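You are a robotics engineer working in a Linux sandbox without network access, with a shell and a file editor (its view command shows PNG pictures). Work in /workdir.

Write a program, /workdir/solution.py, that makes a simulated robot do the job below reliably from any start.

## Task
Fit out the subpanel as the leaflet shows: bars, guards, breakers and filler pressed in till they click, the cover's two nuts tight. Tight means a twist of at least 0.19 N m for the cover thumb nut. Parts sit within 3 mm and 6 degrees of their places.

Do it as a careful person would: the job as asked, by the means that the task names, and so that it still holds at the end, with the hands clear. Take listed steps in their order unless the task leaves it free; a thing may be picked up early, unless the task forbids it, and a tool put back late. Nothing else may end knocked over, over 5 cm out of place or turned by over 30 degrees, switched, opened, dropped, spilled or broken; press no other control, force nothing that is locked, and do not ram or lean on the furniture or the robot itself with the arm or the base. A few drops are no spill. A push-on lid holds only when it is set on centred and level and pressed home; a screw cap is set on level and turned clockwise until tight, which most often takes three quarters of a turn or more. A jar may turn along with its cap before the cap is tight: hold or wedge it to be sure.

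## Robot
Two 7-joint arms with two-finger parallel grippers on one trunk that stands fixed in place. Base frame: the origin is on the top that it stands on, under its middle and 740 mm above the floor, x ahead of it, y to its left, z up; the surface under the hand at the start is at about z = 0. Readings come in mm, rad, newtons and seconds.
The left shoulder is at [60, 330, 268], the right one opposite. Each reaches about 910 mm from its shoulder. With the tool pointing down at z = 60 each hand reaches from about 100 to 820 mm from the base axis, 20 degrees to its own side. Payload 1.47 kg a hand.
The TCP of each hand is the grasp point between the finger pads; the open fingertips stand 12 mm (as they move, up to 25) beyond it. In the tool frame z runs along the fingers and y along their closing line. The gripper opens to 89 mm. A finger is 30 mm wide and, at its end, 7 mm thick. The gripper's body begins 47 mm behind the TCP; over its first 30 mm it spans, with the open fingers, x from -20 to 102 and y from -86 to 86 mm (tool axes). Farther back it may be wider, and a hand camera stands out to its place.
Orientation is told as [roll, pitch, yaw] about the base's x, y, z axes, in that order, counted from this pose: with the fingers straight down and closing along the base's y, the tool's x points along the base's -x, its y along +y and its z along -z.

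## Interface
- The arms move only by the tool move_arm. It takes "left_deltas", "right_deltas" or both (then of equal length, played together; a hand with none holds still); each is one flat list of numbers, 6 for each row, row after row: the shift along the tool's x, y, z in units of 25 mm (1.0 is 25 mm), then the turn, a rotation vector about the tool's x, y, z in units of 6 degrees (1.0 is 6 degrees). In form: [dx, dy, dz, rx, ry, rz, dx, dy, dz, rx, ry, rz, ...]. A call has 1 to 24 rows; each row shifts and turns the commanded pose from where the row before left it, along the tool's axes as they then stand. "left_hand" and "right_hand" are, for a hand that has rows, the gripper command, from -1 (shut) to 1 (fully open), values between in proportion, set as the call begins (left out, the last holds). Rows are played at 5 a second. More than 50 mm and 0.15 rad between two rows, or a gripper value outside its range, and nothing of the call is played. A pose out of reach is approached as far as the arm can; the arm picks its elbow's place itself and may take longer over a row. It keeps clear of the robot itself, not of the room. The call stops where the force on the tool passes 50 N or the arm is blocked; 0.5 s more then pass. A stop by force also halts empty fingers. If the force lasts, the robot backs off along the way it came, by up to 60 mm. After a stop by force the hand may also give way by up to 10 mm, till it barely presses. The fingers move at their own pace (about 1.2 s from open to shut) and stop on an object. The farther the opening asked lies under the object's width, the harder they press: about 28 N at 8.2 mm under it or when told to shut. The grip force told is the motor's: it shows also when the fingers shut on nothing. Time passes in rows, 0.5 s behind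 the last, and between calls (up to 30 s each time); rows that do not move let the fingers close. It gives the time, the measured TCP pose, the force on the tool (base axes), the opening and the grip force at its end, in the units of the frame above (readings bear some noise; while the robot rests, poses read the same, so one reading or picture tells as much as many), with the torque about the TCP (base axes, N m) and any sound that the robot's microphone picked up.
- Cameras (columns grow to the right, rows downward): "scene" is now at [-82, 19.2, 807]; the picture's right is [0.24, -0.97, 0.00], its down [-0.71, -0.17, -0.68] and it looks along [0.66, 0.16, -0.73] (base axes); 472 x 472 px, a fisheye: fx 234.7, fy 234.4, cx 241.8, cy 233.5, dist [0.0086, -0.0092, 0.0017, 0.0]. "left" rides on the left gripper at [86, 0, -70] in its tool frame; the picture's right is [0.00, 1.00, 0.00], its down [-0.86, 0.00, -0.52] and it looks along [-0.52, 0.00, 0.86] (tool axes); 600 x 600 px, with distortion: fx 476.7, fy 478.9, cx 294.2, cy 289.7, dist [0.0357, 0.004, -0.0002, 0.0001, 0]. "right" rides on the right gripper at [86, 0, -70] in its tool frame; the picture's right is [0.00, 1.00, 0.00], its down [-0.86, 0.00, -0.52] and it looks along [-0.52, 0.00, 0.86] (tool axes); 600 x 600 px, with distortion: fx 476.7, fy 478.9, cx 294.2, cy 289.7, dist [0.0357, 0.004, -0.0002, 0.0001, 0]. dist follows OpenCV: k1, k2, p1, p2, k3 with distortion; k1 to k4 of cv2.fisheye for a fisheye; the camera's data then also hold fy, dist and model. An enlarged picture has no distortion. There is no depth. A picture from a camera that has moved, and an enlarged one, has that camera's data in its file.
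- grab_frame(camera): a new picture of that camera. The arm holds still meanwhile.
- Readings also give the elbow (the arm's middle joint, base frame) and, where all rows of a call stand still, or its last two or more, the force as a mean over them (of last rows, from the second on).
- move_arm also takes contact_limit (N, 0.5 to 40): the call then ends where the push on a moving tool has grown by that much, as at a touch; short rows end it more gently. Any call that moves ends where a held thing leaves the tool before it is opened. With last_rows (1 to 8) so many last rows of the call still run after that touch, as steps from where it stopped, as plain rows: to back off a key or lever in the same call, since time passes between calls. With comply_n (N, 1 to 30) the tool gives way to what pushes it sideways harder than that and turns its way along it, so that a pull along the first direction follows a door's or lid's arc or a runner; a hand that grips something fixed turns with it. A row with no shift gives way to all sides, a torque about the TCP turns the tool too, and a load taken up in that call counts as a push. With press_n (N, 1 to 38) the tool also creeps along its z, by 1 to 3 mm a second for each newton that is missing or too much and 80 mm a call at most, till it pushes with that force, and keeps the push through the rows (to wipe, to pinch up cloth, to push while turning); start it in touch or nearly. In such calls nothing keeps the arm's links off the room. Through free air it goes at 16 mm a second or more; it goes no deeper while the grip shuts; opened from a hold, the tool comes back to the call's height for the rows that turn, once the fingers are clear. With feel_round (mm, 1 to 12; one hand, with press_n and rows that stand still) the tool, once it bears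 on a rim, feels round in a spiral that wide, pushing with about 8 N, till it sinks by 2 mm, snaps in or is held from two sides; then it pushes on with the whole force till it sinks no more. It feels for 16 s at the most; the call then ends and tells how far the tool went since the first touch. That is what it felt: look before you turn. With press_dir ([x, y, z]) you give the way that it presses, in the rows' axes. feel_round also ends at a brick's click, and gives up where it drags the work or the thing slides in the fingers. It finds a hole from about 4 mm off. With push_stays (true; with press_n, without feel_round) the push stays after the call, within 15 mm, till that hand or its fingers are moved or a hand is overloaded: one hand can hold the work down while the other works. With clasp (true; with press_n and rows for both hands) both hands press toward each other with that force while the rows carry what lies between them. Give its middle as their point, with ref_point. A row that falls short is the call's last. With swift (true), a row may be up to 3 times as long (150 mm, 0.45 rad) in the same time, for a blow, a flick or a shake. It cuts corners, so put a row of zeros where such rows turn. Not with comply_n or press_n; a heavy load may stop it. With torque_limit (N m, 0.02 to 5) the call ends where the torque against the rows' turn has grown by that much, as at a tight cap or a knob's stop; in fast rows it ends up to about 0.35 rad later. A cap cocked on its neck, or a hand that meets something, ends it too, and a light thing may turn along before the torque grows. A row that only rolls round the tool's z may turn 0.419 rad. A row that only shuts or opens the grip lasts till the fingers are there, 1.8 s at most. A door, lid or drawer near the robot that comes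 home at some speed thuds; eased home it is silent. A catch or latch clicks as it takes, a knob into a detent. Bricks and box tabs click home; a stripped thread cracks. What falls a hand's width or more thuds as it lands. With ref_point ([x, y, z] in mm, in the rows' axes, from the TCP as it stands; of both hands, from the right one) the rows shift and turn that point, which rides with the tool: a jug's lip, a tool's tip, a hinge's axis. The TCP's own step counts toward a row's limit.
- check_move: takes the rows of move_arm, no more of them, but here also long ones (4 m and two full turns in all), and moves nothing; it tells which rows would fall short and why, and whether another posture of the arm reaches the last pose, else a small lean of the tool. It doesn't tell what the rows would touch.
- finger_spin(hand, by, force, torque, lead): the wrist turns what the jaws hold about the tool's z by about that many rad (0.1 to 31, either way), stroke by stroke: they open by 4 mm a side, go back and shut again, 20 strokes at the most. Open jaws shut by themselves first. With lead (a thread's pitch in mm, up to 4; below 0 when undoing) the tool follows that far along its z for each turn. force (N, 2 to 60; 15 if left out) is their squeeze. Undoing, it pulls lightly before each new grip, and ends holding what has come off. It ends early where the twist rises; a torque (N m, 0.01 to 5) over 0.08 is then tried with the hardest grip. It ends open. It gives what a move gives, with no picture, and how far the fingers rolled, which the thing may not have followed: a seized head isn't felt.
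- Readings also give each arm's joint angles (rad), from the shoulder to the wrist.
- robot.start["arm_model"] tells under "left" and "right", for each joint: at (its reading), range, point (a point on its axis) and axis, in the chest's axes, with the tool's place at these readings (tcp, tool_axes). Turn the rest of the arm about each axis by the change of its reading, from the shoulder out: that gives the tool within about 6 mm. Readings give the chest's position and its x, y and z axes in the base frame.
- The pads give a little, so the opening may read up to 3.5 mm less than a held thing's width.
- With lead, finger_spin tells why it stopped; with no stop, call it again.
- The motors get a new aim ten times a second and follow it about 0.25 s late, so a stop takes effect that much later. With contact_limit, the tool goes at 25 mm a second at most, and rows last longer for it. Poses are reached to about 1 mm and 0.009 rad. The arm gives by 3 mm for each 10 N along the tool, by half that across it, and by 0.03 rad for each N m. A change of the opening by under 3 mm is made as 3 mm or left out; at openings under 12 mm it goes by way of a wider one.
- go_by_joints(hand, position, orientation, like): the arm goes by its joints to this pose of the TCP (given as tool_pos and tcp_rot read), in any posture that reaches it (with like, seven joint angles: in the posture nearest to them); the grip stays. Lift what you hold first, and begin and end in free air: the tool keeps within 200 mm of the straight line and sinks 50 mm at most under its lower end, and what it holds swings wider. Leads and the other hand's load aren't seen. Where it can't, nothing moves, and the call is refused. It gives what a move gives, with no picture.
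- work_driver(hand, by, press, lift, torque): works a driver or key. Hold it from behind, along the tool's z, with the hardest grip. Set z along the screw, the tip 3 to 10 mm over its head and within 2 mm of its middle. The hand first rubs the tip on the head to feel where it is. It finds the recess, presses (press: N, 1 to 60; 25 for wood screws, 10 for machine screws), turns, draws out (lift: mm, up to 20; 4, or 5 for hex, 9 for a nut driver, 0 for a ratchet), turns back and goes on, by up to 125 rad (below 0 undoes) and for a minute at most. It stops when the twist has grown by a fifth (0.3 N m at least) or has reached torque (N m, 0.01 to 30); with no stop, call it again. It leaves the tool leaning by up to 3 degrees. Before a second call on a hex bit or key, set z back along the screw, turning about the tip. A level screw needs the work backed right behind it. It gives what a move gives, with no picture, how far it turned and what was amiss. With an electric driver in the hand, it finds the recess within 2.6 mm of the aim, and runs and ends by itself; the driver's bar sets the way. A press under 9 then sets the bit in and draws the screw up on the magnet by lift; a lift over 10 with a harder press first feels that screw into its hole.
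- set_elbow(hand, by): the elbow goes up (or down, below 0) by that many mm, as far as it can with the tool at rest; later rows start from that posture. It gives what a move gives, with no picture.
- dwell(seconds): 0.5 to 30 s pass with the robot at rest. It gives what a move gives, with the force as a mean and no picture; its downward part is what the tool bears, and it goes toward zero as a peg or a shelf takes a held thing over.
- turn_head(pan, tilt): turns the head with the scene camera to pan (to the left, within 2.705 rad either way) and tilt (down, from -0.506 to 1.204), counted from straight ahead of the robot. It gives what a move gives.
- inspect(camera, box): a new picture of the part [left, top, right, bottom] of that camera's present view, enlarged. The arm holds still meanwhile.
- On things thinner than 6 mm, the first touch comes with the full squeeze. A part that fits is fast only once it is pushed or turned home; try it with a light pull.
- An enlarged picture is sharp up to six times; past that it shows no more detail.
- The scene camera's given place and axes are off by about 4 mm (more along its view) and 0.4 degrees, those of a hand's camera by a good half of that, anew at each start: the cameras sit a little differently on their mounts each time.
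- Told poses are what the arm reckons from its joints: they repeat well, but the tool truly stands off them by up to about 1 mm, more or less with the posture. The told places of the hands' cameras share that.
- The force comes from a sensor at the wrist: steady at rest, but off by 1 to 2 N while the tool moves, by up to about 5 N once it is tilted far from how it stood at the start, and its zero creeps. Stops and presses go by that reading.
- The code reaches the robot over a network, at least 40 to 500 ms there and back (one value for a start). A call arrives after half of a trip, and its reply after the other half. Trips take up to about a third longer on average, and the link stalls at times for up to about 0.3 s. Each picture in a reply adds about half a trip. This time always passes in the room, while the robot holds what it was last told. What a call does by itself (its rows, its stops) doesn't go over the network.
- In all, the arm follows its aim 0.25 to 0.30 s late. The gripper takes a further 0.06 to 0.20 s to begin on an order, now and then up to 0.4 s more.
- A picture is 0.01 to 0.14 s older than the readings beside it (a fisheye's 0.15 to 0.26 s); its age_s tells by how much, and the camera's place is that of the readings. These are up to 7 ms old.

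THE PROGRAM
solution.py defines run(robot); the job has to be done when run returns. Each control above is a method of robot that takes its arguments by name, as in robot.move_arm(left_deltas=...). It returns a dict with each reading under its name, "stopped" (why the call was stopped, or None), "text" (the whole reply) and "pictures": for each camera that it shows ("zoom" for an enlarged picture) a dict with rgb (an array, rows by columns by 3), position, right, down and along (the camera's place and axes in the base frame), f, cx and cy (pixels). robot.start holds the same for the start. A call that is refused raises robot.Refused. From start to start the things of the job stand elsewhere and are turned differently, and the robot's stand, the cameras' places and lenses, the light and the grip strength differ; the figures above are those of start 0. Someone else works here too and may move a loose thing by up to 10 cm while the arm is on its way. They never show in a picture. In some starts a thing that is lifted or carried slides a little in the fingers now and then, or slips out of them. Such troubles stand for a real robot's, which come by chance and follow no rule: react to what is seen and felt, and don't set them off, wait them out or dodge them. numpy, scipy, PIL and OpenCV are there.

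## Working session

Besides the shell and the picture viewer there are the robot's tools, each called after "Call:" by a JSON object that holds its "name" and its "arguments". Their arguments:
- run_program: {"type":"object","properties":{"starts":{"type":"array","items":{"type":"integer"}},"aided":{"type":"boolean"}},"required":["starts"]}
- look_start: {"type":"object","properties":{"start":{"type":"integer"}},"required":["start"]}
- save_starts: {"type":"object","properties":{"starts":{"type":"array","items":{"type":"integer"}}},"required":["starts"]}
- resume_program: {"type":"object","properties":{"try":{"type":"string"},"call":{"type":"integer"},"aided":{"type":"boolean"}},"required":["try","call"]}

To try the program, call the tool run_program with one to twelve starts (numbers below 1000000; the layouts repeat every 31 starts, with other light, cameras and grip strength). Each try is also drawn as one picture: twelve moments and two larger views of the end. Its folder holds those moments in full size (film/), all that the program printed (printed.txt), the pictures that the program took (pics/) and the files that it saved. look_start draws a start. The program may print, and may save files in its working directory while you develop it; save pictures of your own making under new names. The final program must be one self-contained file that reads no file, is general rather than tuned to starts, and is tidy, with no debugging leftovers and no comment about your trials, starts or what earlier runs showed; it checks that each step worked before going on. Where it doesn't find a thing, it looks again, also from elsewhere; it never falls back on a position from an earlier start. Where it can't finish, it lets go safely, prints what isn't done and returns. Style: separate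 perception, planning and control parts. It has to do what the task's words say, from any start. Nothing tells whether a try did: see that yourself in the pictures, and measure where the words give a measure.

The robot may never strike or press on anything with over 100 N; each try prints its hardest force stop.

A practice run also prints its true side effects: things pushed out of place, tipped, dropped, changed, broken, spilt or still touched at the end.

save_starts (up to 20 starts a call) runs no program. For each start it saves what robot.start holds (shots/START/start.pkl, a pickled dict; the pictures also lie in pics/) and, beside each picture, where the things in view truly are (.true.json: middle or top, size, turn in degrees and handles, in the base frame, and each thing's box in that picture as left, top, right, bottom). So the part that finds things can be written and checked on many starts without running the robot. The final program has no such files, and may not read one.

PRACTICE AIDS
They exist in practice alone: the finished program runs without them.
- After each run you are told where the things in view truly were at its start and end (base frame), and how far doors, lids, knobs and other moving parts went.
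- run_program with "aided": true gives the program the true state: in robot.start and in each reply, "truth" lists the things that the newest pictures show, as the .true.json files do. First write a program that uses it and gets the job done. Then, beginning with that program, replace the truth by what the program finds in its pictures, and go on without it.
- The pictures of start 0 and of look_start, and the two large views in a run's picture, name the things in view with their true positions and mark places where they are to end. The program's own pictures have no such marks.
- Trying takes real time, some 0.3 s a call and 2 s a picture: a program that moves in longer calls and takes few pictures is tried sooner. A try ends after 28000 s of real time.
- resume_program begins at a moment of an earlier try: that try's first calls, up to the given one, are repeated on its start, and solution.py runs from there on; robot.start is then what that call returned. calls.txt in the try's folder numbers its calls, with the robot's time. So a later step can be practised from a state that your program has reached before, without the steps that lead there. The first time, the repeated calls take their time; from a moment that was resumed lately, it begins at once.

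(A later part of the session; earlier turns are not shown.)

```bash
cd /workdir; cat src/f_planner.py
```

```text
# =============================================================================
# Planning, part 2: room for the gripper, grips, places to turn a part over, routes
# =============================================================================

Move = namedtuple("Move", "side grip opening goal final rakes", defaults=[False])  # goal: the thing's pose when it is let go
Route = namedtuple("Route", "lift waypoints")  # straight up to lift, then by the joints through (pose, joints)

TRUNK = 68  # how near to the axis of an arm's trunk the robot lets a gripper come
RAKE = 24  # how far a part is drawn away from a trunk at a time

# Postures to try, counted from the upright one: with the wrist rolled, with the wrist flipped outward, with the elbow out
POSTURES = np.array([[0] * 7] + [[s * swing, lean, s * roll, fold, s * twist, bend, s * spin] for swing, lean, roll, fold, twist, bend, spin in (
    (0, 0, 0, 0, 0.9, 0, 0), (0.9, -0.5, -0.7, 0.9, 2.6, -1.65, -2.6), (-0.63, -0.9, 0.9, 0.9, 0.6, 0, -0.54)) for s in (1, -1)])


@functools.cache
def gripper_points(*widths):
    """Points on the fingers, and on the rest of the gripper, at these openings."""
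    return (surface([solid for width in widths for solid in fingers(width)], 5),
            surface([solid for width in widths for solid in hand(width)], 12))


@functools.cache
def gripper_hull(width):
    """Fewer points, for the room that the robot keeps round its gripper."""
    return surface(fingers(width) + hand(max(width, 55)), 22)


@functools.cache
def skin(kind, spacing=10):
    return surface(kind.shape.solids, spacing)


def swept(load):
    """Points in the tool's frame that a held thing may take up if it turns a little between the pads."""
    return np.vstack([apply(about_pads(turn(Y, angle)) @ load.pose, skin(load.kind)) for angle in (-0.22, 0, 0.22)])


def backed_off(tools, height):
    """Tool poses drawn back along the pads till they are so much higher: straight up, where the fingers close level."""
    tools = np.array(tools, float)
    way = Z - tools[..., 2:3, 1] * tools[..., :3, 1]
    tools[..., :3, 3] += height * way / np.maximum(way[..., 2:], 0.1)
    return tools


class Relief:
    """The height of whatever stands on each cell of the table."""

    def __init__(self, world, but=None):
        self.height = np.zeros(world.clear.shape, np.float32)
        layers = []
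        for thing in world.things:
            for solid in thing.kind.bulk if thing is not but else ():
                corners = apply(thing.pose, solid)
                top = corners[:, 2].max()
                if thing.kind in (LEAFLET, MAST):  # these slant
                    cloud = (corners[:, None] + np.linspace(0, 1, 60)[:, None, None, None] * (corners - corners[:, None])).reshape(-1, 3)
                    layers += [(z, cloud[cloud[:, 2] > z - 15]) for z in np.arange(top, 0, -15)]
                else:
                    layers.append((top, corners))
        for top, corners in sorted(layers, key=first):
            stamp(self.height, corners, float(top))
        for area, patch in blobs(world.strange):
            if area > 25000:  # something large, which may reach on beyond the mat that was seen
                patch = patch | (cv2.distanceTransform(np.uint8(~patch), cv2.DIST_L2, 3) * CELL < 120) & ~world.inland & ~world.clear
            self.height[patch] = np.maximum(self.height[patch], 280 if area > 25000 else 100 if area > 6000 else 75 if area > 900 else 20)
        self.widened = {}

    def over(self, points, margin):
        """How high each point is over everything within margin mm of it sideways."""
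        if margin not in self.widened:
            self.widened[margin] = widen(self.height, margin / CELL)
        return points[..., 2] - self.widened[margin][cells(points)]

    def admits(self, tools, widths, sideways=2, below=2):
        """For each tool pose: whether the gripper, at these openings, keeps so far beside or over everything."""
        free = np.ones(len(tools), bool)
        for stride in (16, 1):
            for points, more in zip(gripper_points(*widths), (0, 4)):
                for some in np.array_split(np.nonzero(free)[0], 1 + free.sum() // (400 * stride)):
                    free[some] = self.over(apply_each(tools[some], points[::stride]), sideways + more).min(1) > below + more
        return free

    def lets_in(self, tools, widths, sideways):
        """For each tool pose: whether the gripper has room there and on its way in."""
        free = self.admits(tools, widths, sideways, min(2, sideways + 1))
        for height in (10, 25, 45):
            some = free & (np.abs(tools[:, 2, 1]) > 0.1)
            free[some] = self.admits(backed_off(tools[some], height), widths[1:], sideways)
        return free


@functools.lru_cache(1)
def all_grips(kind):
    """Every way to pinch such a thing: arrays of tool poses, widths, firmness and a number for each direction."""
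    tools, widths, firmness = [], [], []
    weight = np.average([solid.mean(0) for solid in kind.shape.solids], 0, [ConvexHull(solid).volume for solid in kind.shape.solids])
    for (axis, solid), angle in itertools.product(kind.pinches, np.arange(48) * 7.5 * DEG):
        low, high, across = solid.min(0), solid.max(0), np.eye(3)[axis]
        middle, width = (low + high) / 2, high[axis] - low[axis]
        if width > WIDEST - 10:
            continue
        face = np.stack(np.meshgrid(*[[0] if k == axis else np.arange(-half + 1.5, half - 1, 1.5)
                                      for k, half in enumerate((high - low) / 2)]), -1).reshape(-1, 3)
        ahead = apply(turn(across, angle), np.roll(across, 1))
        aside = np.cross(across, ahead)
        u, v, centre = face @ aside, face @ ahead, (weight - middle) @ np.transpose([aside, ahead])
        offsets, depths = np.arange(-45, 46, 2.5), v.min() + np.arange(3, 36, 1.5)
        beside, within = (np.abs(u - offsets[:, None]) < PAD - 1) * 1.0, (v < depths[:, None]).T * 1.0
        count = np.maximum(beside @ within, 1e-3)
        lever = np.hypot(beside * u @ within / count - centre[0], beside * v @ within / count - centre[1])
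        firm = np.log(np.minimum(count * 2.25, 300) / 300) - lever / 80
        proud = skin(kind, 2) - middle  # what stands out over the faces has to stay clear of the fingers
        proud = proud[np.abs(proud @ across) > width / 2 + 1]
        clash = (np.abs(proud @ aside - offsets[:, None]) < PAD + 2.5) * 1.0 @ ((proud @ ahead)[:, None] < depths + 2.5)
        i, j = np.nonzero((count > min(18, 0.5 * len(face))) & (clash == 0))
        for s in SIDES:
            some = np.tile(pose(rotation=np.transpose([s * aside, s * across, ahead])), (len(i), 1, 1)).astype(np.float32)
            some[:, :3, 3] = middle + offsets[i, None] * aside + (depths[j, None] - fingertip(width)) * ahead
            tools.append(some)
            widths.append(np.full(len(i), width))
            firmness.append(firm[i, j])
    if kind is NUT:  # it can be pinched from any side
        rolls = np.float32(kind.twins[:18:3])
        tools, widths, firmness = [roll @ some for roll in rolls for some in tools], widths * len(rolls), firmness * len(rolls)
    family = [np.full(len(some), number) for number, some in enumerate(tools)]
    return [np.concatenate(values) for values in (tools, widths, firmness, family)]


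def lowest_point(T, grips, widths):
    """How high over the table the gripper's lowest corner is, for grips on a thing in this pose."""
    heights = np.zeros(len(grips))
    for width in np.unique(widths):
        corners = np.vstack(fingers(width) + [solid + (0, 0, 3) for solid in hand(min(width + 14, WIDEST))])
        up = T[2] @ grips[widths == width]
        heights[widths == width] = (up[:, :3] @ corners[ConvexHull(corners).vertices].T).min(1) + up[:, 3]
    return heights


def aloft(T, grip):
    """A held thing's pose on the table, raised as far as the gripper needs to keep off the table."""
    return raised(T, max(0, 2.6 - lowest_point(T, grip.tool[None], np.array([grip.width]))[0]))


def grip_number(kind, number):
    tools, widths, _, _ = all_grips(kind)
    return Grip(pose(tools[number, :3, 3], Rotation.from_matrix(tools[number, :3, :3]).as_matrix()), float(widths[number]))


@functools.cache
def fits_round(kind, up, number, opening):
    """Whether the open gripper slides in past a thing that lies with this side up."""
    tool = grip_number(kind, number).tool
    outside, up = apply(tool, np.vstack(gripper_points(opening))), unit(up - (up @ tool[:3, 1]) * tool[:3, 1])
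    outside = outside[norm(np.cross(outside - kind.middle, up)) < kind.radius + 5]
    return not kind.shape.hides(1e5 * up, outside, min(2, (opening - grip_number(kind, number).width) / 4)).any()


def straddles(thing):
    """Ways to set the open fingers just round a thing's ends, a little askew: (width, opening, tool poses, their costs)."""
    turns = [hanging((0, 0, 0), yaw * DEG, s * lean * DEG) @ turn(Z, roll * DEG)
             for yaw, s, lean, roll in itertools.product(range(0, 360, 10), SIDES, (28, 40, 52, 62), (-18, -10, 0, 10, 18))]
    for axis, solid in thing.kind.pinches:
        across, width, points = thing.pose[:3, axis], float(np.ptp(solid[:, axis])), apply(thing.pose, surface([solid], 1.5))
        if abs(across[2]) > 0.3 or width > WIDEST - 10:
            continue
        middle, along, opening, found = apply(thing.pose, solid).mean(0), np.cross(across, Z), width + 6, []
        faces = [points[s * (points - middle) @ across > width / 2 - 0.1] for s in SIDES]
        for T, depth in itertools.product([T for T in turns if abs(T[:3, 1] @ across) > 0.92], (2, 4, 7, 11)):
            end = middle - math.copysign(np.ptp(points @ along) / 2 - depth, T[:3, 2] @ along) * along
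            tool = pose(end) @ T @ shift(math.copysign(PAD, T[2, 0]), 0, -fingertip(opening))
            tool = raised(tool, points[:, 2].min() + 1.3 - apply(tool, np.vstack(fingers(opening)))[:, 2].min())
            beside = [apply(inverse(tool), face) for face in faces]
            area = 2.25 * min(((np.abs(face[:, 0]) < PAD) & (face[:, 2] < fingertip(opening))).sum() for face in beside)
            path = apply_each(inverse(thing.pose) @ np.array([backed_off(tool, by) for by in (0, 6, 14)]), gripper_points(opening)[0])
            if area > 12 and not thing.kind.shape.holds(path[norm(path - thing.kind.middle) < thing.kind.radius + 2], 0.6).any():
                found.append((tool, -math.log(min(area, 100) / 100)))
        if found:
            yield width, opening, *map(np.array, zip(*found))


def halfway(a, b):
    """A posture about halfway between two, if possible one in which the wrist isn't straight."""
    return max((a + share * (b - a) for share in (0.5, 0.38, 0.62, 0.25, 0.75)), key=lambda joints: min(abs(joints[5]), 0.2))


def wander(a, b, free, allowed):
    """A path between two postures by way of random ones, grown from both ends; or None."""
    rng, trees = np.random.default_rng(0), ([[a]], [[b]])
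    for k in range(800):
        mine, theirs = trees[k % 2], trees[1 - k % 2]
        path = mine[rng.integers(len(mine))]
        via = path[-1] + rng.normal(0, 0.3, 7)
        if allowed(via) and free(path[-1], via):
            mine.append(path + [via])
            other = min(theirs, key=lambda branch: norm(branch[-1] - via))
            if free(via, other[-1]):
                rest, path = (mine[-1] + other[::-1])[::-1 if k % 2 else 1], [a]
                while len(rest) > 1:  # leave out what isn't needed
                    rest = rest[next((n for n in range(len(rest) - 1, 1, -1) if free(rest[0], rest[n])), 1):]
                    path.append(rest[0])
                return path
    return None


class Planner:
    def __init__(self, start, world):
        self.world, self.arms = world, {side: Kinematics(start, side) for side in ("left", "right")}
        self.refused = []  # (side, tool pose) that the robot would not or could not take

    # ---- reach

    def link_room(self, side, joints, relief):
        """How far the forearm and the wrist could sink."""
        forearm, wrist = self.arms[side].spine(joints)
        return np.minimum(relief.over(forearm, 56).min(1) - 62, relief.over(wrist, 46).min(1) - 52)

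    def self_room(self, side, joints, width):
        """How far the forearm, the wrist and the gripper keep from the mast and from the trunks of both arms."""
        arm, other = self.arms[side], next(arm for name, arm in self.arms.items() if name != side)
        tools, pivots, axes = arm.forward(joints)
        shoulder = (pivots[:, 1] - 50 * axes[:, 1])[:, None]  # the housing that stands out beside the upper arm
        room = []
        for points, radius in ((np.hstack(arm.spine(joints)), 50), (apply_each(tools, gripper_hull(width)), 0)):
            mast = np.hypot(points[..., 0] + (points[..., 2] - 85) / 9, points[..., 1]) - 40
            trunk = norm(points[..., :2] - other.base) - np.interp(points[..., 2] + radius, (150, 200), (TRUNK, 105))
            own = np.hypot(norm(points[..., :2] - arm.base), np.maximum(0, points[..., 2] - 268)) - (54 if radius else TRUNK)
            room.append(np.min([mast, trunk, own, norm(points - shoulder) - (56 if radius else 72)], (0, 2)) - radius)
        return np.minimum(*room)

    def off_trunks(self, tools, width):
        """How much nearer to the arms' trunks the robot would let the gripper come."""
        room = np.full(len(tools), np.inf)
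        for arm in self.arms.values():
            near = norm(tools[:, :2, 3] - arm.base) < 250
            room[near] = norm(apply_each(tools[near], gripper_hull(width))[..., :2] - arm.base).min(1) - TRUNK
        return room

    def reach(self, side, tools, relief, width, rise=70):
        """Joint angles for tool poses, and how awkward each is: infinite if the arm can't go there and rise from there."""
        arm, tools = self.arms[side], np.reshape(tools, (-1, 4, 4))
        best, least = np.zeros((len(tools), 7)), np.full(len(tools), np.inf)
        radius = norm(tools[:, :2, 3] - 150 * tools[:, :2, 2] - arm.base)
        for change in POSTURES:
            flipped = abs(change[4]) > 2
            todo = np.nonzero((least > 1.0) & (radius < 290) if flipped else np.isinf(least) & (radius < 760))[0]
            if not len(todo):
                continue
            joints, low_ok = arm.solve(tools[todo], wrap(arm.upright_posture(tools[todo]) + change), 30, not change[2])
            above, high_ok = arm.solve(raised(tools[todo], rise), joints, 8, False)
            spare = np.minimum(*(np.minimum(q - arm.low, arm.high - q).min(1) for q in (joints, above)))
            bent = np.minimum(np.abs(joints[:, 5]), np.abs(above[:, 5]))
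            room = np.minimum(self.self_room(side, joints, width), self.self_room(side, above, width))
            good = low_ok & high_ok & (np.abs(above - joints).max(1) < 0.8) & (spare > 0.005)
            good &= (room > 0) & (self.link_room(side, joints, relief) > 0) & (np.abs(joints[:, 2]) < 1.4) & (joints[:, 1] > -1.15)
< truncated lines 259-307 >
...rm(path - np.linspace(path[0], path[-1], 9)).max() < 120 and path[:, 2].min() > path[(0, -1), 2].min() - 25
        if straight and np.abs(b - a)[:6].max() < 1.5:
            return [b]
        return self.stages(side, a, halfway(a, b)) + self.stages(side, halfway(a, b), b)

    def route(self, side, tool, joints, goal, width, load=None, may_rise=True):
        """A way from a pose to somewhere straight over the goal; load: a held thing, with its pose in the tool's frame."""
        relief, arm, width = Relief(self.world), self.arms[side], 5 * round(width / 5)
        cloud = np.vstack(gripper_points(min(width + 4, WIDEST)) + ((swept(load),) if load else ()))

        def headroom(postures):
            points = apply_each(arm.forward(postures)[0], cloud)
            return np.min([relief.over(points, 14).min(1) - 15, self.link_room(side, postures, relief) - 5,
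                           self.self_room(side, postures, width) - 10], 0)

        def free(a, b):
            room = headroom(np.linspace(a, b, 4 + int(np.abs(b - a).max() / 0.05)))
            return room.min() >= min(0, room[0], room[-1]) - 1

        def lifted(shaft, height):
            points = apply(shaft[0][0], cloud)
            by = max(height - points[:, 2].min(), min(130 - points[:, 2].min(), 20 - relief.over(points, 14).min()))
            return shaft[int(np.clip(math.ceil(by / 10), 0, len(shaft) - 1))]

        targets = [target[0] for target, awkward in (self.reach(side, goal, relief, width, rise) for rise in (70, 20)) if np.isfinite(awkward[0])]
        if not targets:
            return None
        up, down = self.shaft(side, tool, joints, width)[:None if may_rise else 1], self.shaft(side, goal, targets[0], width)

        def along(path, start, end):
            stages = [stage for p, q in zip(path, path[1:]) for stage in self.stages(side, p, q)]
            return Route(start, list(zip(list(arm.forward(stages)[0][:-1]) + [end], stages)))

        for height in (80, 125, 180, 250, 320):
            (start, a), (end, b) = lifted(up, height), lifted(down, height)
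            in_turn = [np.where(np.repeat(order, (1, 5, 1)), a, b) for order in itertools.product((0, 1), repeat=3)][1:-1]
            drawn_in = [np.array([(1 - share) * a[0] + share * b[0], shoulder, 0, elbow, 0, 1.0, (1 - roll) * a[6] + roll * b[6]])
                        for shoulder, elbow in ((0.0, 2.0), (-0.3, 2.0), (0.1, 1.5)) for share, roll in ((0.5, 0.5), (0, 0), (1, 1), (0, 1), (1, 0))]
            vias = np.array(in_turn * bool(load) + drawn_in)
            roomy = (headroom(vias) > min(0, *headroom([a, b])) - 1) & (height > 80)
            for path in [[a, b]] + [[a, via, b] for via in vias[roomy]]:
                if all(free(p, q) for p, q in zip(path, path[1:])):
                    return along(path, start, end)
        (start, a), (end, b) = lifted(up, 180), lifted(down, 180)
        path = wander(a, b, free, lambda via: abs(via[5]) > 0.35 and (via > arm.low).all() and (via < arm.high).all() and headroom(via)[0] > 10)
        return path and along(path, start, end)

    # ---- moves

    def final_moves(self, kind, T, step, relief):
        """Grips that take a part from where it lies straight to its seat, the best first."""
        seat, found = self.world.box.pose @ step.seat, []
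        twins = kind.twins[:len(kind.twins) // 2] if kind is NUT else kind.twins
        grips = [(twin, grip, number) for number, grip in enumerate(step.grips) for twin in twins]
        picks = np.array([T @ twin @ grip.tool for twin, grip, _ in grips])
        sets = np.array([seat @ grip.tool for grip in step.grips])
        width, upright = step.grips[0].width, (picks[:, 2, 2] < 0.01) & (np.abs(picks[:, 2, 1]) < 0.75)
        crowded = relief.over(apply_each(sets, gripper_points(width)[1]), 4).min(1) < 2
        for extra, side in itertools.product((14, 8), self.handy_sides()):
            opening = max(width + extra, 18)
            usable = np.nonzero(relief.lets_in(picks, (width, opening), 4 if extra > 8 else 2) & upright)[0]
            if len(usable):
                before, pick_cost = self.reach(side, picks[usable], relief, opening)
                after, set_cost = self.reach(side, sets, relief, width + 6)
                for k, posture, cost in zip(usable, before, pick_cost):
                    twin, grip, number = grips[k]
                    cost += set_cost[number] + 0.08 * norm(after[number] - posture) + norm(grip.tool[:2, 3]) / 40 + 3 * abs(grip.tool[2, 0])
                    if np.isfinite(cost) and not crowded[number]:
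                        move = Move(side, Grip(twin @ grip.tool, width), opening, seat @ inverse(twin), True)
                        found.append((cost + (extra < 14) + 0.5 * (side == "right"), move))
        return [move for _, move in sorted(found, key=first)]

    def pickable(self, kind, T, rest, relief, sides, each=1):
        """(cost, side, grip, opening) for grips that can take a thing where it lies and set it down in this rest.

        So many grips are tried from each direction; with more than one, also tight ones and those that let go just over the mat.
        """
        tools, widths, firmness, family = all_grips(kind)
        at_pick, at_rest = T[2] @ tools, rest[2] @ tools
        keep = np.nonzero((at_pick[:, 2] < 0.01) & (at_rest[:, 2] < 0.01) & (np.abs(at_pick[:, 1]) < 0.75) & (np.abs(at_rest[:, 1]) < 0.1))[0]
        before, after = (lowest_point(P, tools[keep], widths[keep]) for P in (T, rest))
        usable = (before > 2.5) & (after > 2.5) if each == 1 else (before > 1.5) & (after > -10)
        keep, spare = keep[usable], np.minimum(before, after)[usable]
        costs = -firmness[keep] - 0.05 * np.minimum(spare, 8) + 0.2 * np.maximum(0, 2.5 - spare)
        costs += 0.25 * (2 + at_pick[keep, 2] + at_rest[keep, 2]) ** 2 + at_pick[keep, 1] ** 2
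        order = np.argsort(costs)
        if each == 1:
            order = order[np.unique(np.column_stack([family[keep[order]], np.floor(tools[keep[order], :3, 3] / 5)]), axis=0, return_index=True)[1]]
        keep, costs, options = keep[order], costs[order], []
        ups, served = [tuple(P[2, :3].round(2)) for P in (T, rest)], Counter()
        for width, extra in itertools.product(np.unique(widths[keep]).tolist(), (14, 8) if each == 1 else (14, 8, 5)):
            opening, found = min(width + extra, WIDEST), []
            some = np.nonzero((widths[keep] == width) & ~np.isin(family[keep], [n for n in served if served[n] == each]))[0]
            some = some[relief.lets_in(T @ tools[keep[some]], (width, opening), 2 * (extra // 6))]
            aside = self.off_trunks(T @ tools[keep[some]], opening)
            some, cost = some[aside > 0], (costs[some] + np.maximum(0, 1 - aside / 15) + 0.4 * (extra < 14) + (extra < 8))[aside > 0]
            tries = Counter()
            for k in np.argsort(cost):
                number = keep[some[k]]
                tries[family[number]] += 1
                if served[family[number]] < each and tries[family[number]] < 25 and all(fits_round(kind, up, number, opening) for up in ups):
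                    served[family[number]] += 1
                    found.append((cost[k], grip_number(kind, number)))
            for side in sides if found else ():
                _, awkward = self.reach(side, [T @ grip.tool for _, grip in found], relief, opening)
                options += [(cost + 0.5 * more + 0.6 * (side == "right"), side, grip, opening)
                            for (cost, grip), more in zip(found, awkward) if np.isfinite(more)]
        return sorted(options, key=first)

    def places(self, side, kind, rest, grip, opening, near, relief):
        """Poses in this rest, on bare mat, in which the held thing can be set down; the best first."""
        world, base = self.world, self.arms[side].base
        held = aloft(rest, grip) @ grip.tool
        footprint = norm(apply(rest, kind.shape.corners)[:, :2]).max()
        bare = (world.clear | (relief.height == 0) & ~world.strange & (norm(CELLS - near[:2]) < kind.radius)) & (relief.height == 0)
        free = cv2.distanceTransform((widen(widen(bare, 2), -2) & world.table).astype(np.uint8), cv2.DIST_L2, 5)[::8, ::8] * CELL - footprint
        spots = np.dstack([CELLS[::8, ::8], np.zeros(free.shape)])
        distance = norm(spots[..., :2] - base)
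        usable = (free > 15) & (distance > 220) & (distance < 720) & (spots[..., 0] > 120) & world.station(spots)
        usable &= widen(world.table, -(footprint + 35) / CELL)[::8, ::8] > 0
        spots, free, distance = spots[usable], free[usable], distance[usable]
        costs = (norm(spots - near) + norm(spots - world.box.pose[:3, 3])) / 700
        costs += np.maximum(0, [(45 - free) / 30, (distance - 600) / 150, (300 - distance) / 100, (280 - spots[:, 0]) / 120]).sum(0)
        yaws = np.arange(24) * 15 * DEG
        costs = costs[:, None] + np.zeros(len(yaws))
        if held[2, 2] > -0.75:  # a tool that lies nearly level has to point away from the shoulder
            turned = np.abs(wrap(heading(held[:3, 2]) + yaws - np.arctan2(*(spots[:, :2] - base).T[::-1])[:, None]))
            costs += np.where((turned < 110 * DEG) & (distance[:, None] > 330), np.maximum(0, 520 - distance[:, None]) / 150, np.inf)
        order = np.argsort(costs, None)[:np.isfinite(costs).sum()]
        for batch in np.array_split(order, 1 + len(order) // 500) if len(order) else ():
            i, j = np.unravel_index(batch, costs.shape)
            frames = np.array([flat(*spots[a, :2], yaws[b]) for a, b in zip(i, j)])
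            roomy = np.nonzero(relief.admits(frames @ held, (grip.width, opening), 8))[0]
            if len(roomy):
                _, awkward = self.reach(side, frames[roomy] @ held, relief, opening)
                for k in np.argsort(costs[i, j][roomy] + awkward)[:np.isfinite(awkward).sum()]:
                    yield frames[roomy[k]] @ rest

    def moves(self, thing, step):
        """First moves of the ways to bring a part to its seat, the shortest ways first."""
        kind, relief = thing.kind, Relief(self.world, thing)
        rests = {tuple((rest @ twin)[2, :3].round(2)): (number, rest @ twin)
                 for number, rest in enumerate(kind.rests) for twin in kind.twins[::-(-len(kind.twins) // 4)]}.values()
        failures = Counter()  # how often a rest has led nowhere with so many moves left

        @functools.cache
        def options(key, each):
            T, sides = np.reshape(key, (4, 4)), self.handy_sides() if each == 1 else self.arms
            found = [(cost + 0.3 * (number > 0) + 0.3 * (number == kind.rest_of(T)), number, rest, *way)
                     for number, rest in rests for cost, *way in self.pickable(kind, T, rest, relief, sides, each)[:6]]
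            return sorted(found, key=first)

        def search(T, left, each):
            if not left:
                yield from self.final_moves(kind, T, step, relief)
                return
            patience = 24 if left == 1 else 3
            for _, number, rest, side, grip, opening in options(tuple(T.flat), each):
                tried, places = [], self.places(side, kind, rest, grip, opening, apply(T, kind.middle), relief)
                for goal in places if failures[number, left] < patience else ():
                    if failures[number, left] >= patience or len(tried) >= patience / 2:
                        break
                    if all(norm(goal[:3, 3] - other[:3, 3]) > 80 or np.abs(goal - other)[:3, :3].max() > 0.4 for other in tried):
                        tried.append(goal)
                        if next(search(goal, left - 1, each), None):
                            yield Move(side, grip, opening, goal, False)
                        else:
                            failures[number, left] += 1

        for each, detours in ((1, 0), (1, 1), (1, 2), (1, 3), (8, 1), (8, 2), (8, 3)):
            failures.clear()
            yield from search(thing.pose, detours, each)

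    def finishing_move(self, step):
        """The move that only makes fast a part which already sits on its seat, or None."""
        seat, relief = self.world.box.pose @ step.seat, Relief(self.world)
        for side in self.handy_sides():
            _, awkward = self.reach(side, [raised(seat @ grip.tool, 25) for grip in step.grips], relief, 20)
            if np.isfinite(awkward.min()):
                grip = step.grips[awkward.argmin()]
                return Move(side, grip, grip.width + 8, seat, True)
        return None

    def moves_away(self, thing, point):
        """Moves that take a part, as it lies, out of the way of a point."""
        kind, relief = thing.kind, Relief(self.world, thing)
        rest = kind.grounded(thing.pose)
        for _, side, grip, opening in self.pickable(kind, thing.pose, rest, relief, self.handy_sides())[:4]:
            goal = next((T for T in self.places(side, kind, rest, grip, opening, thing.middle, relief) if norm(T[:3, 3] - point) > 190), None)
            if goal is not None:
                yield Move(side, grip, opening, goal, False)

    def rakes(self, thing):
        """Moves that draw an end of a part sideways with the open fingers, away from a trunk that leaves no room for a grip."""
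        relief, found = Relief(self.world, thing), []
        for (width, opening, tools, costs), s in itertools.product(straddles(thing), SIDES):
            slides = np.array([pose(RAKE * unit(s * tool[:3, 1] * (1, 1, 0))) for tool in tools])
            before, after = (np.minimum(self.off_trunks(poses, opening), 60) for poses in (tools, slides @ tools))
            some = np.nonzero((before > 5) & (after > before + 10))[0]
            for poses in (tools, slides @ tools):
                some = some[relief.admits(poses[some], (opening,), 2, 1)]
            for side in self.arms if len(some) else ():
                awkward = self.reach(side, tools[some], relief, opening, 40)[1]
                found += [(costs[k] + max(0, 8 - before[k] / 2.5) + 0.2 * more,
                           Move(side, Grip(inverse(thing.pose) @ tools[k], width), opening, slides[k] @ thing.pose, False, True))
                          for k, more in zip(some, awkward) if np.isfinite(more)]
        return [move for _, move in sorted(found, key=first)]

    def choices(self, things, step):
        """(part, move) for first moves with one of these parts; then for moves that give the first more room."""
        for thing in things:
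            yield from ((thing, move) for move in self.moves(thing, step))
        point = things[0].middle
        for other in sorted(self.world.things, key=lambda other: norm(other.middle - point)):
            if other.loose and other is not things[0] and norm(other.middle - point) < other.kind.radius + 70:
                yield from ((other, move) for move in self.moves_away(other, point))
        yield from ((thing, move) for thing in things if thing.on_mat for move in self.rakes(thing))
```

```bash
cd /workdir; cat src/i_handling.py; cat src/j_job.py
```

```text
# =============================================================================
# Handling: taking a part, setting it down, and fitting it
# =============================================================================


FORCES = (12, 22, 31, 39, 46)  # the steps by which a push grows till a part clicks
TIGHT = 0.26  # the twist for a nut, in N m: well over the 0.19 asked


class Handler:
    """Carries out one planned move of one thing."""

    def __init__(self, scout, thing, move):
        self.scout, self.body, self.world = scout, scout.body, scout.world
        self.thing, self.kind, self.move = thing, thing.kind, move
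        self.arm = self.body.use(move.side)

    def straddle(self):
        """Sets the open fingers round the thing, and gives the pose over it; or None, if it lies otherwise than the plan supposed."""
        arm, thing, grip, opening = self.arm, self.thing, self.move.grip, self.move.opening
        tips = apply(thing.pose @ grip.tool, gripper_points(opening)[0])
        height = thing.corners[:, 2].max() + 10 - tips[:, 2].min()
        self.body.travel(arm, backed_off(thing.pose @ grip.tool, height) if not thing.on_mat else thing.pose @ grip.tool, opening)
        arm.sink(backed_off(thing.pose @ grip.tool, height))
        seen = self.scout.confirm(arm, thing)
        if seen is None:
            return None
        above = backed_off(seen @ grip.tool, height)
        arm.line(above)
        arm.sink(seen @ grip.tool)
        return above

    def pick(self):
        """Takes the thing, and tells whether it did."""
        arm, grip, above = self.arm, self.move.grip, self.straddle()
        if above is None:
            return False
        arm.grip(max(0, grip.width - 12))
        if not self.holds(3 if self.kind is NUT else 2):
            self.body.planner.refused.append((arm.side, arm.aim))
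            arm.grip(self.move.opening)
            arm.line(above)
            raise Setback("the fingers didn't shut on the part", self.thing.middle)
        self.world.things.remove(self.thing)
        self.body.load = Thing(self.kind, inverse(grip.tool))
        return True

    def rake(self):
        """Draws the thing over the mat with the open fingers, and sees how it has come to lie."""
        arm, slide, above = self.arm, self.move.goal @ inverse(self.thing.pose), self.straddle()
        if above is None:
            return
        self.body.planner.refused.append((arm.side, arm.aim))  # once is enough in this way
        arm.line(slide @ arm.aim, 3, 10)
        arm.line(pose(above[:3, 3] - (self.thing.pose @ self.move.grip.tool)[:3, 3]) @ arm.aim, 5)
        self.world.things.remove(self.thing)
        self.scout.review(self.thing.middle)

    def holds(self, slack=4.5):
        return -slack < self.arm.width - self.move.grip.width < 2.5

    def hover(self, goal):
        """Brings the load just over all that is near its goal, and sees how it sits in the fingers.

        Gives the picture, the height, and how far the load has slid: infinite if it can't be made out.
        """
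        arm, load = self.arm, self.body.load
        tool = goal @ inverse(load.pose)
        height = max(12, 6 - Relief(self.world).over(apply(tool, swept(load)), 6).min())
        if norm(arm.aim[:2, 3] - tool[:2, 3]) > 15 or norm(rotvec(inverse(arm.aim) @ tool)) > 0.4:
            self.body.travel(arm, tool)
        arm.sink(raised(tool, height))
        if not self.holds():
            raise Setback("the part has left the fingers", arm.tool[:3, 3])
        view = self.scout.view(arm)
        for reach in (6, 15):
            held, match = fit_in_hand(view, self.kind, load.pose, reach)
            if match.support > 0.4:
                slide, load.pose = self.kind.gap(held, load.pose), held
                return view, height, slide
        return view, height, math.inf

    def let_go(self, opening, T):
        self.thing.pose, self.thing.revisions, self.body.load = T, 0, None
        self.world.things.append(self.thing)
        self.arm.grip(opening)

    def set_down(self, goal):
        arm = self.arm
        seen = self.hover(aloft(goal, self.move.grip))[2] < math.inf
        grip = Grip(inverse(self.body.load.pose), self.move.grip.width)
        tool = aloft(goal, grip) @ grip.tool
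        if seen:
            arm.sink(raised(tool, 6))
        arm.touch(raised(tool, -3), 1.5, 3)
        self.let_go(self.move.opening, goal)
        arm.rise(15, step=5)

    def put_back(self):
        """After a setback: gets the hand empty, with its load on the mat. Tells whether it was still held."""
        arm, planner, grip = self.arm, self.body.planner, self.move.grip
        goal = self.thing.pose if self.thing.on_mat else None
        for _ in range(5):
            arm.grip(max(0, grip.width - 12))
            if not self.holds():
                self.body.load = None
                return False
            if goal is not None:
                with contextlib.suppress(Setback):
                    self.set_down(goal)
                if not self.body.load:
                    return True
                planner.refused.append((arm.side, goal @ grip.tool))
            rest = self.kind.grounded(self.move.goal)
            goal = next(planner.places(arm.side, self.kind, rest, grip, self.move.opening, arm.tool[:3, 3], Relief(self.world)), None)
        with contextlib.suppress(Setback):
            arm.touch(raised(arm.aim, -arm.aim[2, 3]), 5, 4)
        self.let_go(self.move.opening, arm.tool @ self.body.load.pose)
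        return True

    def fit(self, step):
        """Sets the load on its seat and makes it fast there."""
        arm, kind = self.arm, self.kind
        aside = pose(1.5 * step.aside * self.world.box.pose[:3, 0])
        for miss in ((0, 0), (0, 0), (1.2, 0), (-1.2, 0), (0, 1.2), (0, -1.2)):
            seat, height = self.line_up()
            tool, short = shift(*miss) @ seat @ inverse(self.body.load.pose), self.shortfall()
            arm.settle(aside @ raised(tool, height))
            arm.clicked = False
            arm.touch(raised(tool, short or -3), 3, 10 if kind in BREAKERS + [FILLER, GUARD] else 4)
            if arm.tool[2, 3] - tool[2, 3] < short + (10 if kind is NUT else 4.5):
                self.make_fast(seat, short)
            if not self.body.load:
                break
            arm.rise(tool[2, 3] + height - arm.aim[2, 3], step=8)
        self.check_home()

    def finish(self):
        """Makes fast a part that already sits on its seat."""
        arm, goal = self.arm, self.move.goal
        if self.kind is COVER:
            return self.note(True)
        self.body.travel(arm, raised(goal @ self.move.grip.tool, 40), self.move.opening)
        arm.sink(raised(goal @ self.move.grip.tool, 40))
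        seat = self.seat_in(self.scout.view(arm))
        if self.kind is NUT:
            arm.sink(raised(seat @ self.move.grip.tool, 6))
            self.screw_down(seat)
        else:
            self.press_on_top(seat)
        self.check_home()

    def check_home(self):
        if self.thing.loose:
            raise Setback("the part doesn't go home", self.move.goal[:3, 3])

    def line_up(self):
        """Brings the load over its seat. Gives the seat's pose as this arm sees it, and the height."""
        view, height, slide = self.hover(self.move.goal)
        if slide > 6:
            view, height, slide = self.hover(self.move.goal)
        if slide == math.inf:
            raise Setback("the part can't be made out between the fingers")
        return self.seat_in(view), height

    def seat_in(self, view):
        """The seat's pose as a picture shows it. The cover has play on its studs, so it is no guide to them."""
        guides = [thing for thing in [self.world.box] + self.world.fitted if (self.kind, thing.kind) != (NUT, COVER)]
        return fit_box(view, guides, self.move.goal[:3, 3])[0] @ self.move.goal

    def shortfall(self):
        """How far over its seat a breaker has to be let go, where the fingers have no room beside its neighbours."""
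        points = apply(self.move.goal @ inverse(self.body.load.pose), gripper_points(self.move.grip.width)[0])
        points = points + np.arange(4, 40)[:, None, None] * Z
        clash = [thing.kind.shape.holds(apply(inverse(thing.pose), points), 0.5).any(1) for thing in self.world.fitted if thing.kind in BREAKERS]
        return 6 + np.nonzero(clash)[1].max() if self.kind in BREAKERS and np.any(clash) else 0

    def make_fast(self, seat, short):
        """Presses or screws the load home. A part that doesn't click is kept in the fingers where they can press it."""
        arm, kind = self.arm, self.kind
        if kind is NUT:
            self.let_go(self.move.grip.width + 8, self.move.goal)
            self.screw_down(seat)
        elif kind is COVER:
            self.release()
            self.note(self.scout.off_seat(arm, kind, seat) < 6)
        elif short or kind in BARS or kind is GUARD:  # bars and guards would slide in the fingers under the whole push
            if not short:
                arm.press(FORCES[:1])
            self.release(short)
            if self.thing.loose:
                self.press_on_top(seat)
        else:
            arm.press(FORCES)
            if arm.clicked:
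                self.release()

    def note(self, home):
        if home and self.thing.loose:
            self.thing.loose, self.thing.pose = False, self.move.goal
            self.world.fitted.append(self.thing)

    def release(self, short=0):
        self.let_go(self.move.grip.width + 6, self.move.goal)
        self.note(self.arm.clicked)
        self.arm.rise(22 + short, step=8)

    def press_on_top(self, seat):
        arm, corners = self.arm, self.kind.shape.corners
        spot = corners[corners[:, 2] > self.kind.shape.high[2] - 0.1].mean(0)
        top = hanging(apply(seat, spot + fingertip(0) * Z), heading(arm.aim[:, 0]))
        arm.grip(0)
        arm.line(raised(top, max(6, arm.aim[2, 3] - top[2, 3])))
        arm.touch(raised(top, -3), 2, 4)
        arm.press(FORCES)
        self.note(arm.clicked)
        arm.rise(15, step=8)

    def screw_down(self, seat):
        arm = self.arm
        arm.settle(hanging(apply(seat, (0, 0, 9.5 + fingertip(self.move.grip.width))), heading(arm.aim[:, 0])))
        rolled = 0.0
        for _ in range(6):
            rolled += arm.spin(31, force=15, torque=TIGHT, lead=1.0)
            if arm.stopped:
                break
        tight = "torque asked for" in arm.stopped
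        if arm.width < self.move.grip.width + 6:
            arm.grip(self.move.grip.width + 10)
        arm.rise(22, step=8)
        self.note(tight and self.scout.off_seat(arm, NUT, seat) < (5 if rolled > 25 else 2.5))

# =============================================================================
# The job: fetch each part, turn it upright where need be, and fit it
# =============================================================================


class Job:
    def __init__(self, robot):
        feet = [Thing(COLUMN, shift(*model["point"][0][:2]), False) for model in map(robot.start["arm_model"].get, ("left", "right"))]
        self.world = World(feet + [Thing(MAST, shift(), False)])
        self.planner = Planner(robot.start, self.world)
        self.body = Body(robot, self.planner)
        self.scout = Scout(self.body)
        self.todo = leaflet_steps()
        self.finishes = 0  # how often the present step's part was pressed or turned again where it sat

    def wanted(self):
        return Counter(step.kind for step in self.todo)

    def stock(self):
        """How many of the parts still wanted are known."""
        return Counter(thing.kind for thing in self.world.things if thing.loose) & self.wanted()

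    def prepare(self):
        self.scout.survey()
        self.scout.calibrate(self.planner.handy_sides()[0])
        self.scout.explore(lambda: self.stock() == self.wanted())

    def work(self):
        while self.todo:
            self.do(self.todo[0])
            self.todo.pop(0)

    def leave(self):
        """Takes the hands clear, and tells what isn't done."""
        for arm in self.body.arms.values():
            try:
                self.body.park(arm)
            except Setback as setback:
                print(f"The {arm.side} arm stays where it is: {setback}")
        for step in self.todo:
            print(f"Not done: {step.name}")

    def do(self, step):
        """Works at one step till its part is fast."""
        doubt, setbacks, stock, fitted = None, 0, self.stock(), len(self.world.fitted)
        self.planner.refused.clear()
        self.finishes = 0
        for _ in range(40):
            try:
                spot, doubt = doubt, None
                if spot is not None:
                    self.recover(spot, stock)
                stock = self.stock()
                if setbacks == 4:  # the right part may yet lie elsewhere
                    self.scout.explore(lambda: False)
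                self.advance(step)
            except Setback as setback:
                print(f"{step.name}: {setback}")
                doubt, setbacks = setback.where, setbacks + (4 if isinstance(setback, Lost) else 1)
            if len(self.world.fitted) > fitted:
                return
            if setbacks > 13:
                break
        raise Setback(f"giving up on the {step.name}")

    def recover(self, spot, stock):
        """Looks anew where something went amiss: for each missing part of the former stock, and at each whose pose is in doubt."""
        known = list(self.world.things)
        self.scout.review(spot)
        for kind in stock - self.stock():
            with contextlib.suppress(Lost):
                self.scout.search(kind, stock[kind], spot)
        for thing in list(self.world.things):
            if thing.loose and thing.kind in PARTS and (thing.doubted or thing.on_mat and thing not in known):
                thing.doubted = False
                self.scout.rummage(thing.kind, thing.middle, 25, thing)

    def advance(self, step):
        """Makes one move with the step's part."""
        self.scout.search(step.kind)
        handler = self.finisher(step)
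        if handler:
            return handler.finish()
        thing, move = self.choose(step)
        self.scout.calibrate(move.side)
        handler = Handler(self.scout, thing, move)
        try:
            if move.rakes:
                handler.rake()
            elif handler.pick():
                handler.fit(step) if move.final else handler.set_down(move.goal)
        except Setback as setback:
            thing.troubles, thing.doubted = thing.troubles + 1, setback.where is not None
            if isinstance(setback, Obstacle):
                self.planner.refused.append((move.side, (move.goal if self.body.load else thing.pose) @ move.grip.tool))
            where = handler.arm.tool[:3, 3]
            if self.body.load and not handler.put_back():
                raise Setback("the part slipped out of the fingers", where) from setback
            raise
        finally:
            if self.body.load:
                handler.put_back()

    def finisher(self, step):
        """A handler for the step's part if it sits loose on its seat already, or None."""
        seat = raised(self.world.box.pose @ step.seat, 3 if step.kind is NUT else 1)
        seated = [thing for thing in self.world.of_kind(step.kind) if step.kind.gap(thing.pose, seat) < 5.5]
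        move = self.planner.finishing_move(step) if seated and self.finishes < 2 else None
        if not move:
            return None
        self.finishes += 1
        return Handler(self.scout, seated[0], move)

    def choose(self, step):
        """The best planned move whose poses the robot can take, and the part that it moves."""
        def bother(thing):
            return thing.troubles // 2, thing.on_mat, step.kind.rest_of(thing.pose) > 0, norm(thing.middle - self.world.box.middle)
        things = sorted(self.world.of_kind(step.kind), key=bother)
        for _ in range(24):
            gc.collect()  # earlier plans leave large maps behind
            thing, move = next(self.planner.choices(things, step), (None, None))
            if not move:
                break
            tools = [T @ move.grip.tool for T in (thing.pose, aloft(move.goal, move.grip))]
            beyond = self.body.beyond(self.body.use(move.side), tools, move.opening)
            if not beyond:
                return thing, move
            self.planner.refused += [(move.side, tool) for tool in beyond]
        self.planner.refused.clear()
        things[0].troubles += 1
        raise Setback("there is no way to take the part", things[0].middle)


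def run(robot):
    job = Job(robot)
    try:
        job.prepare()
        job.work()
    except Exception as trouble:
        print(f"Stopped: {trouble}")
    job.leave()
```

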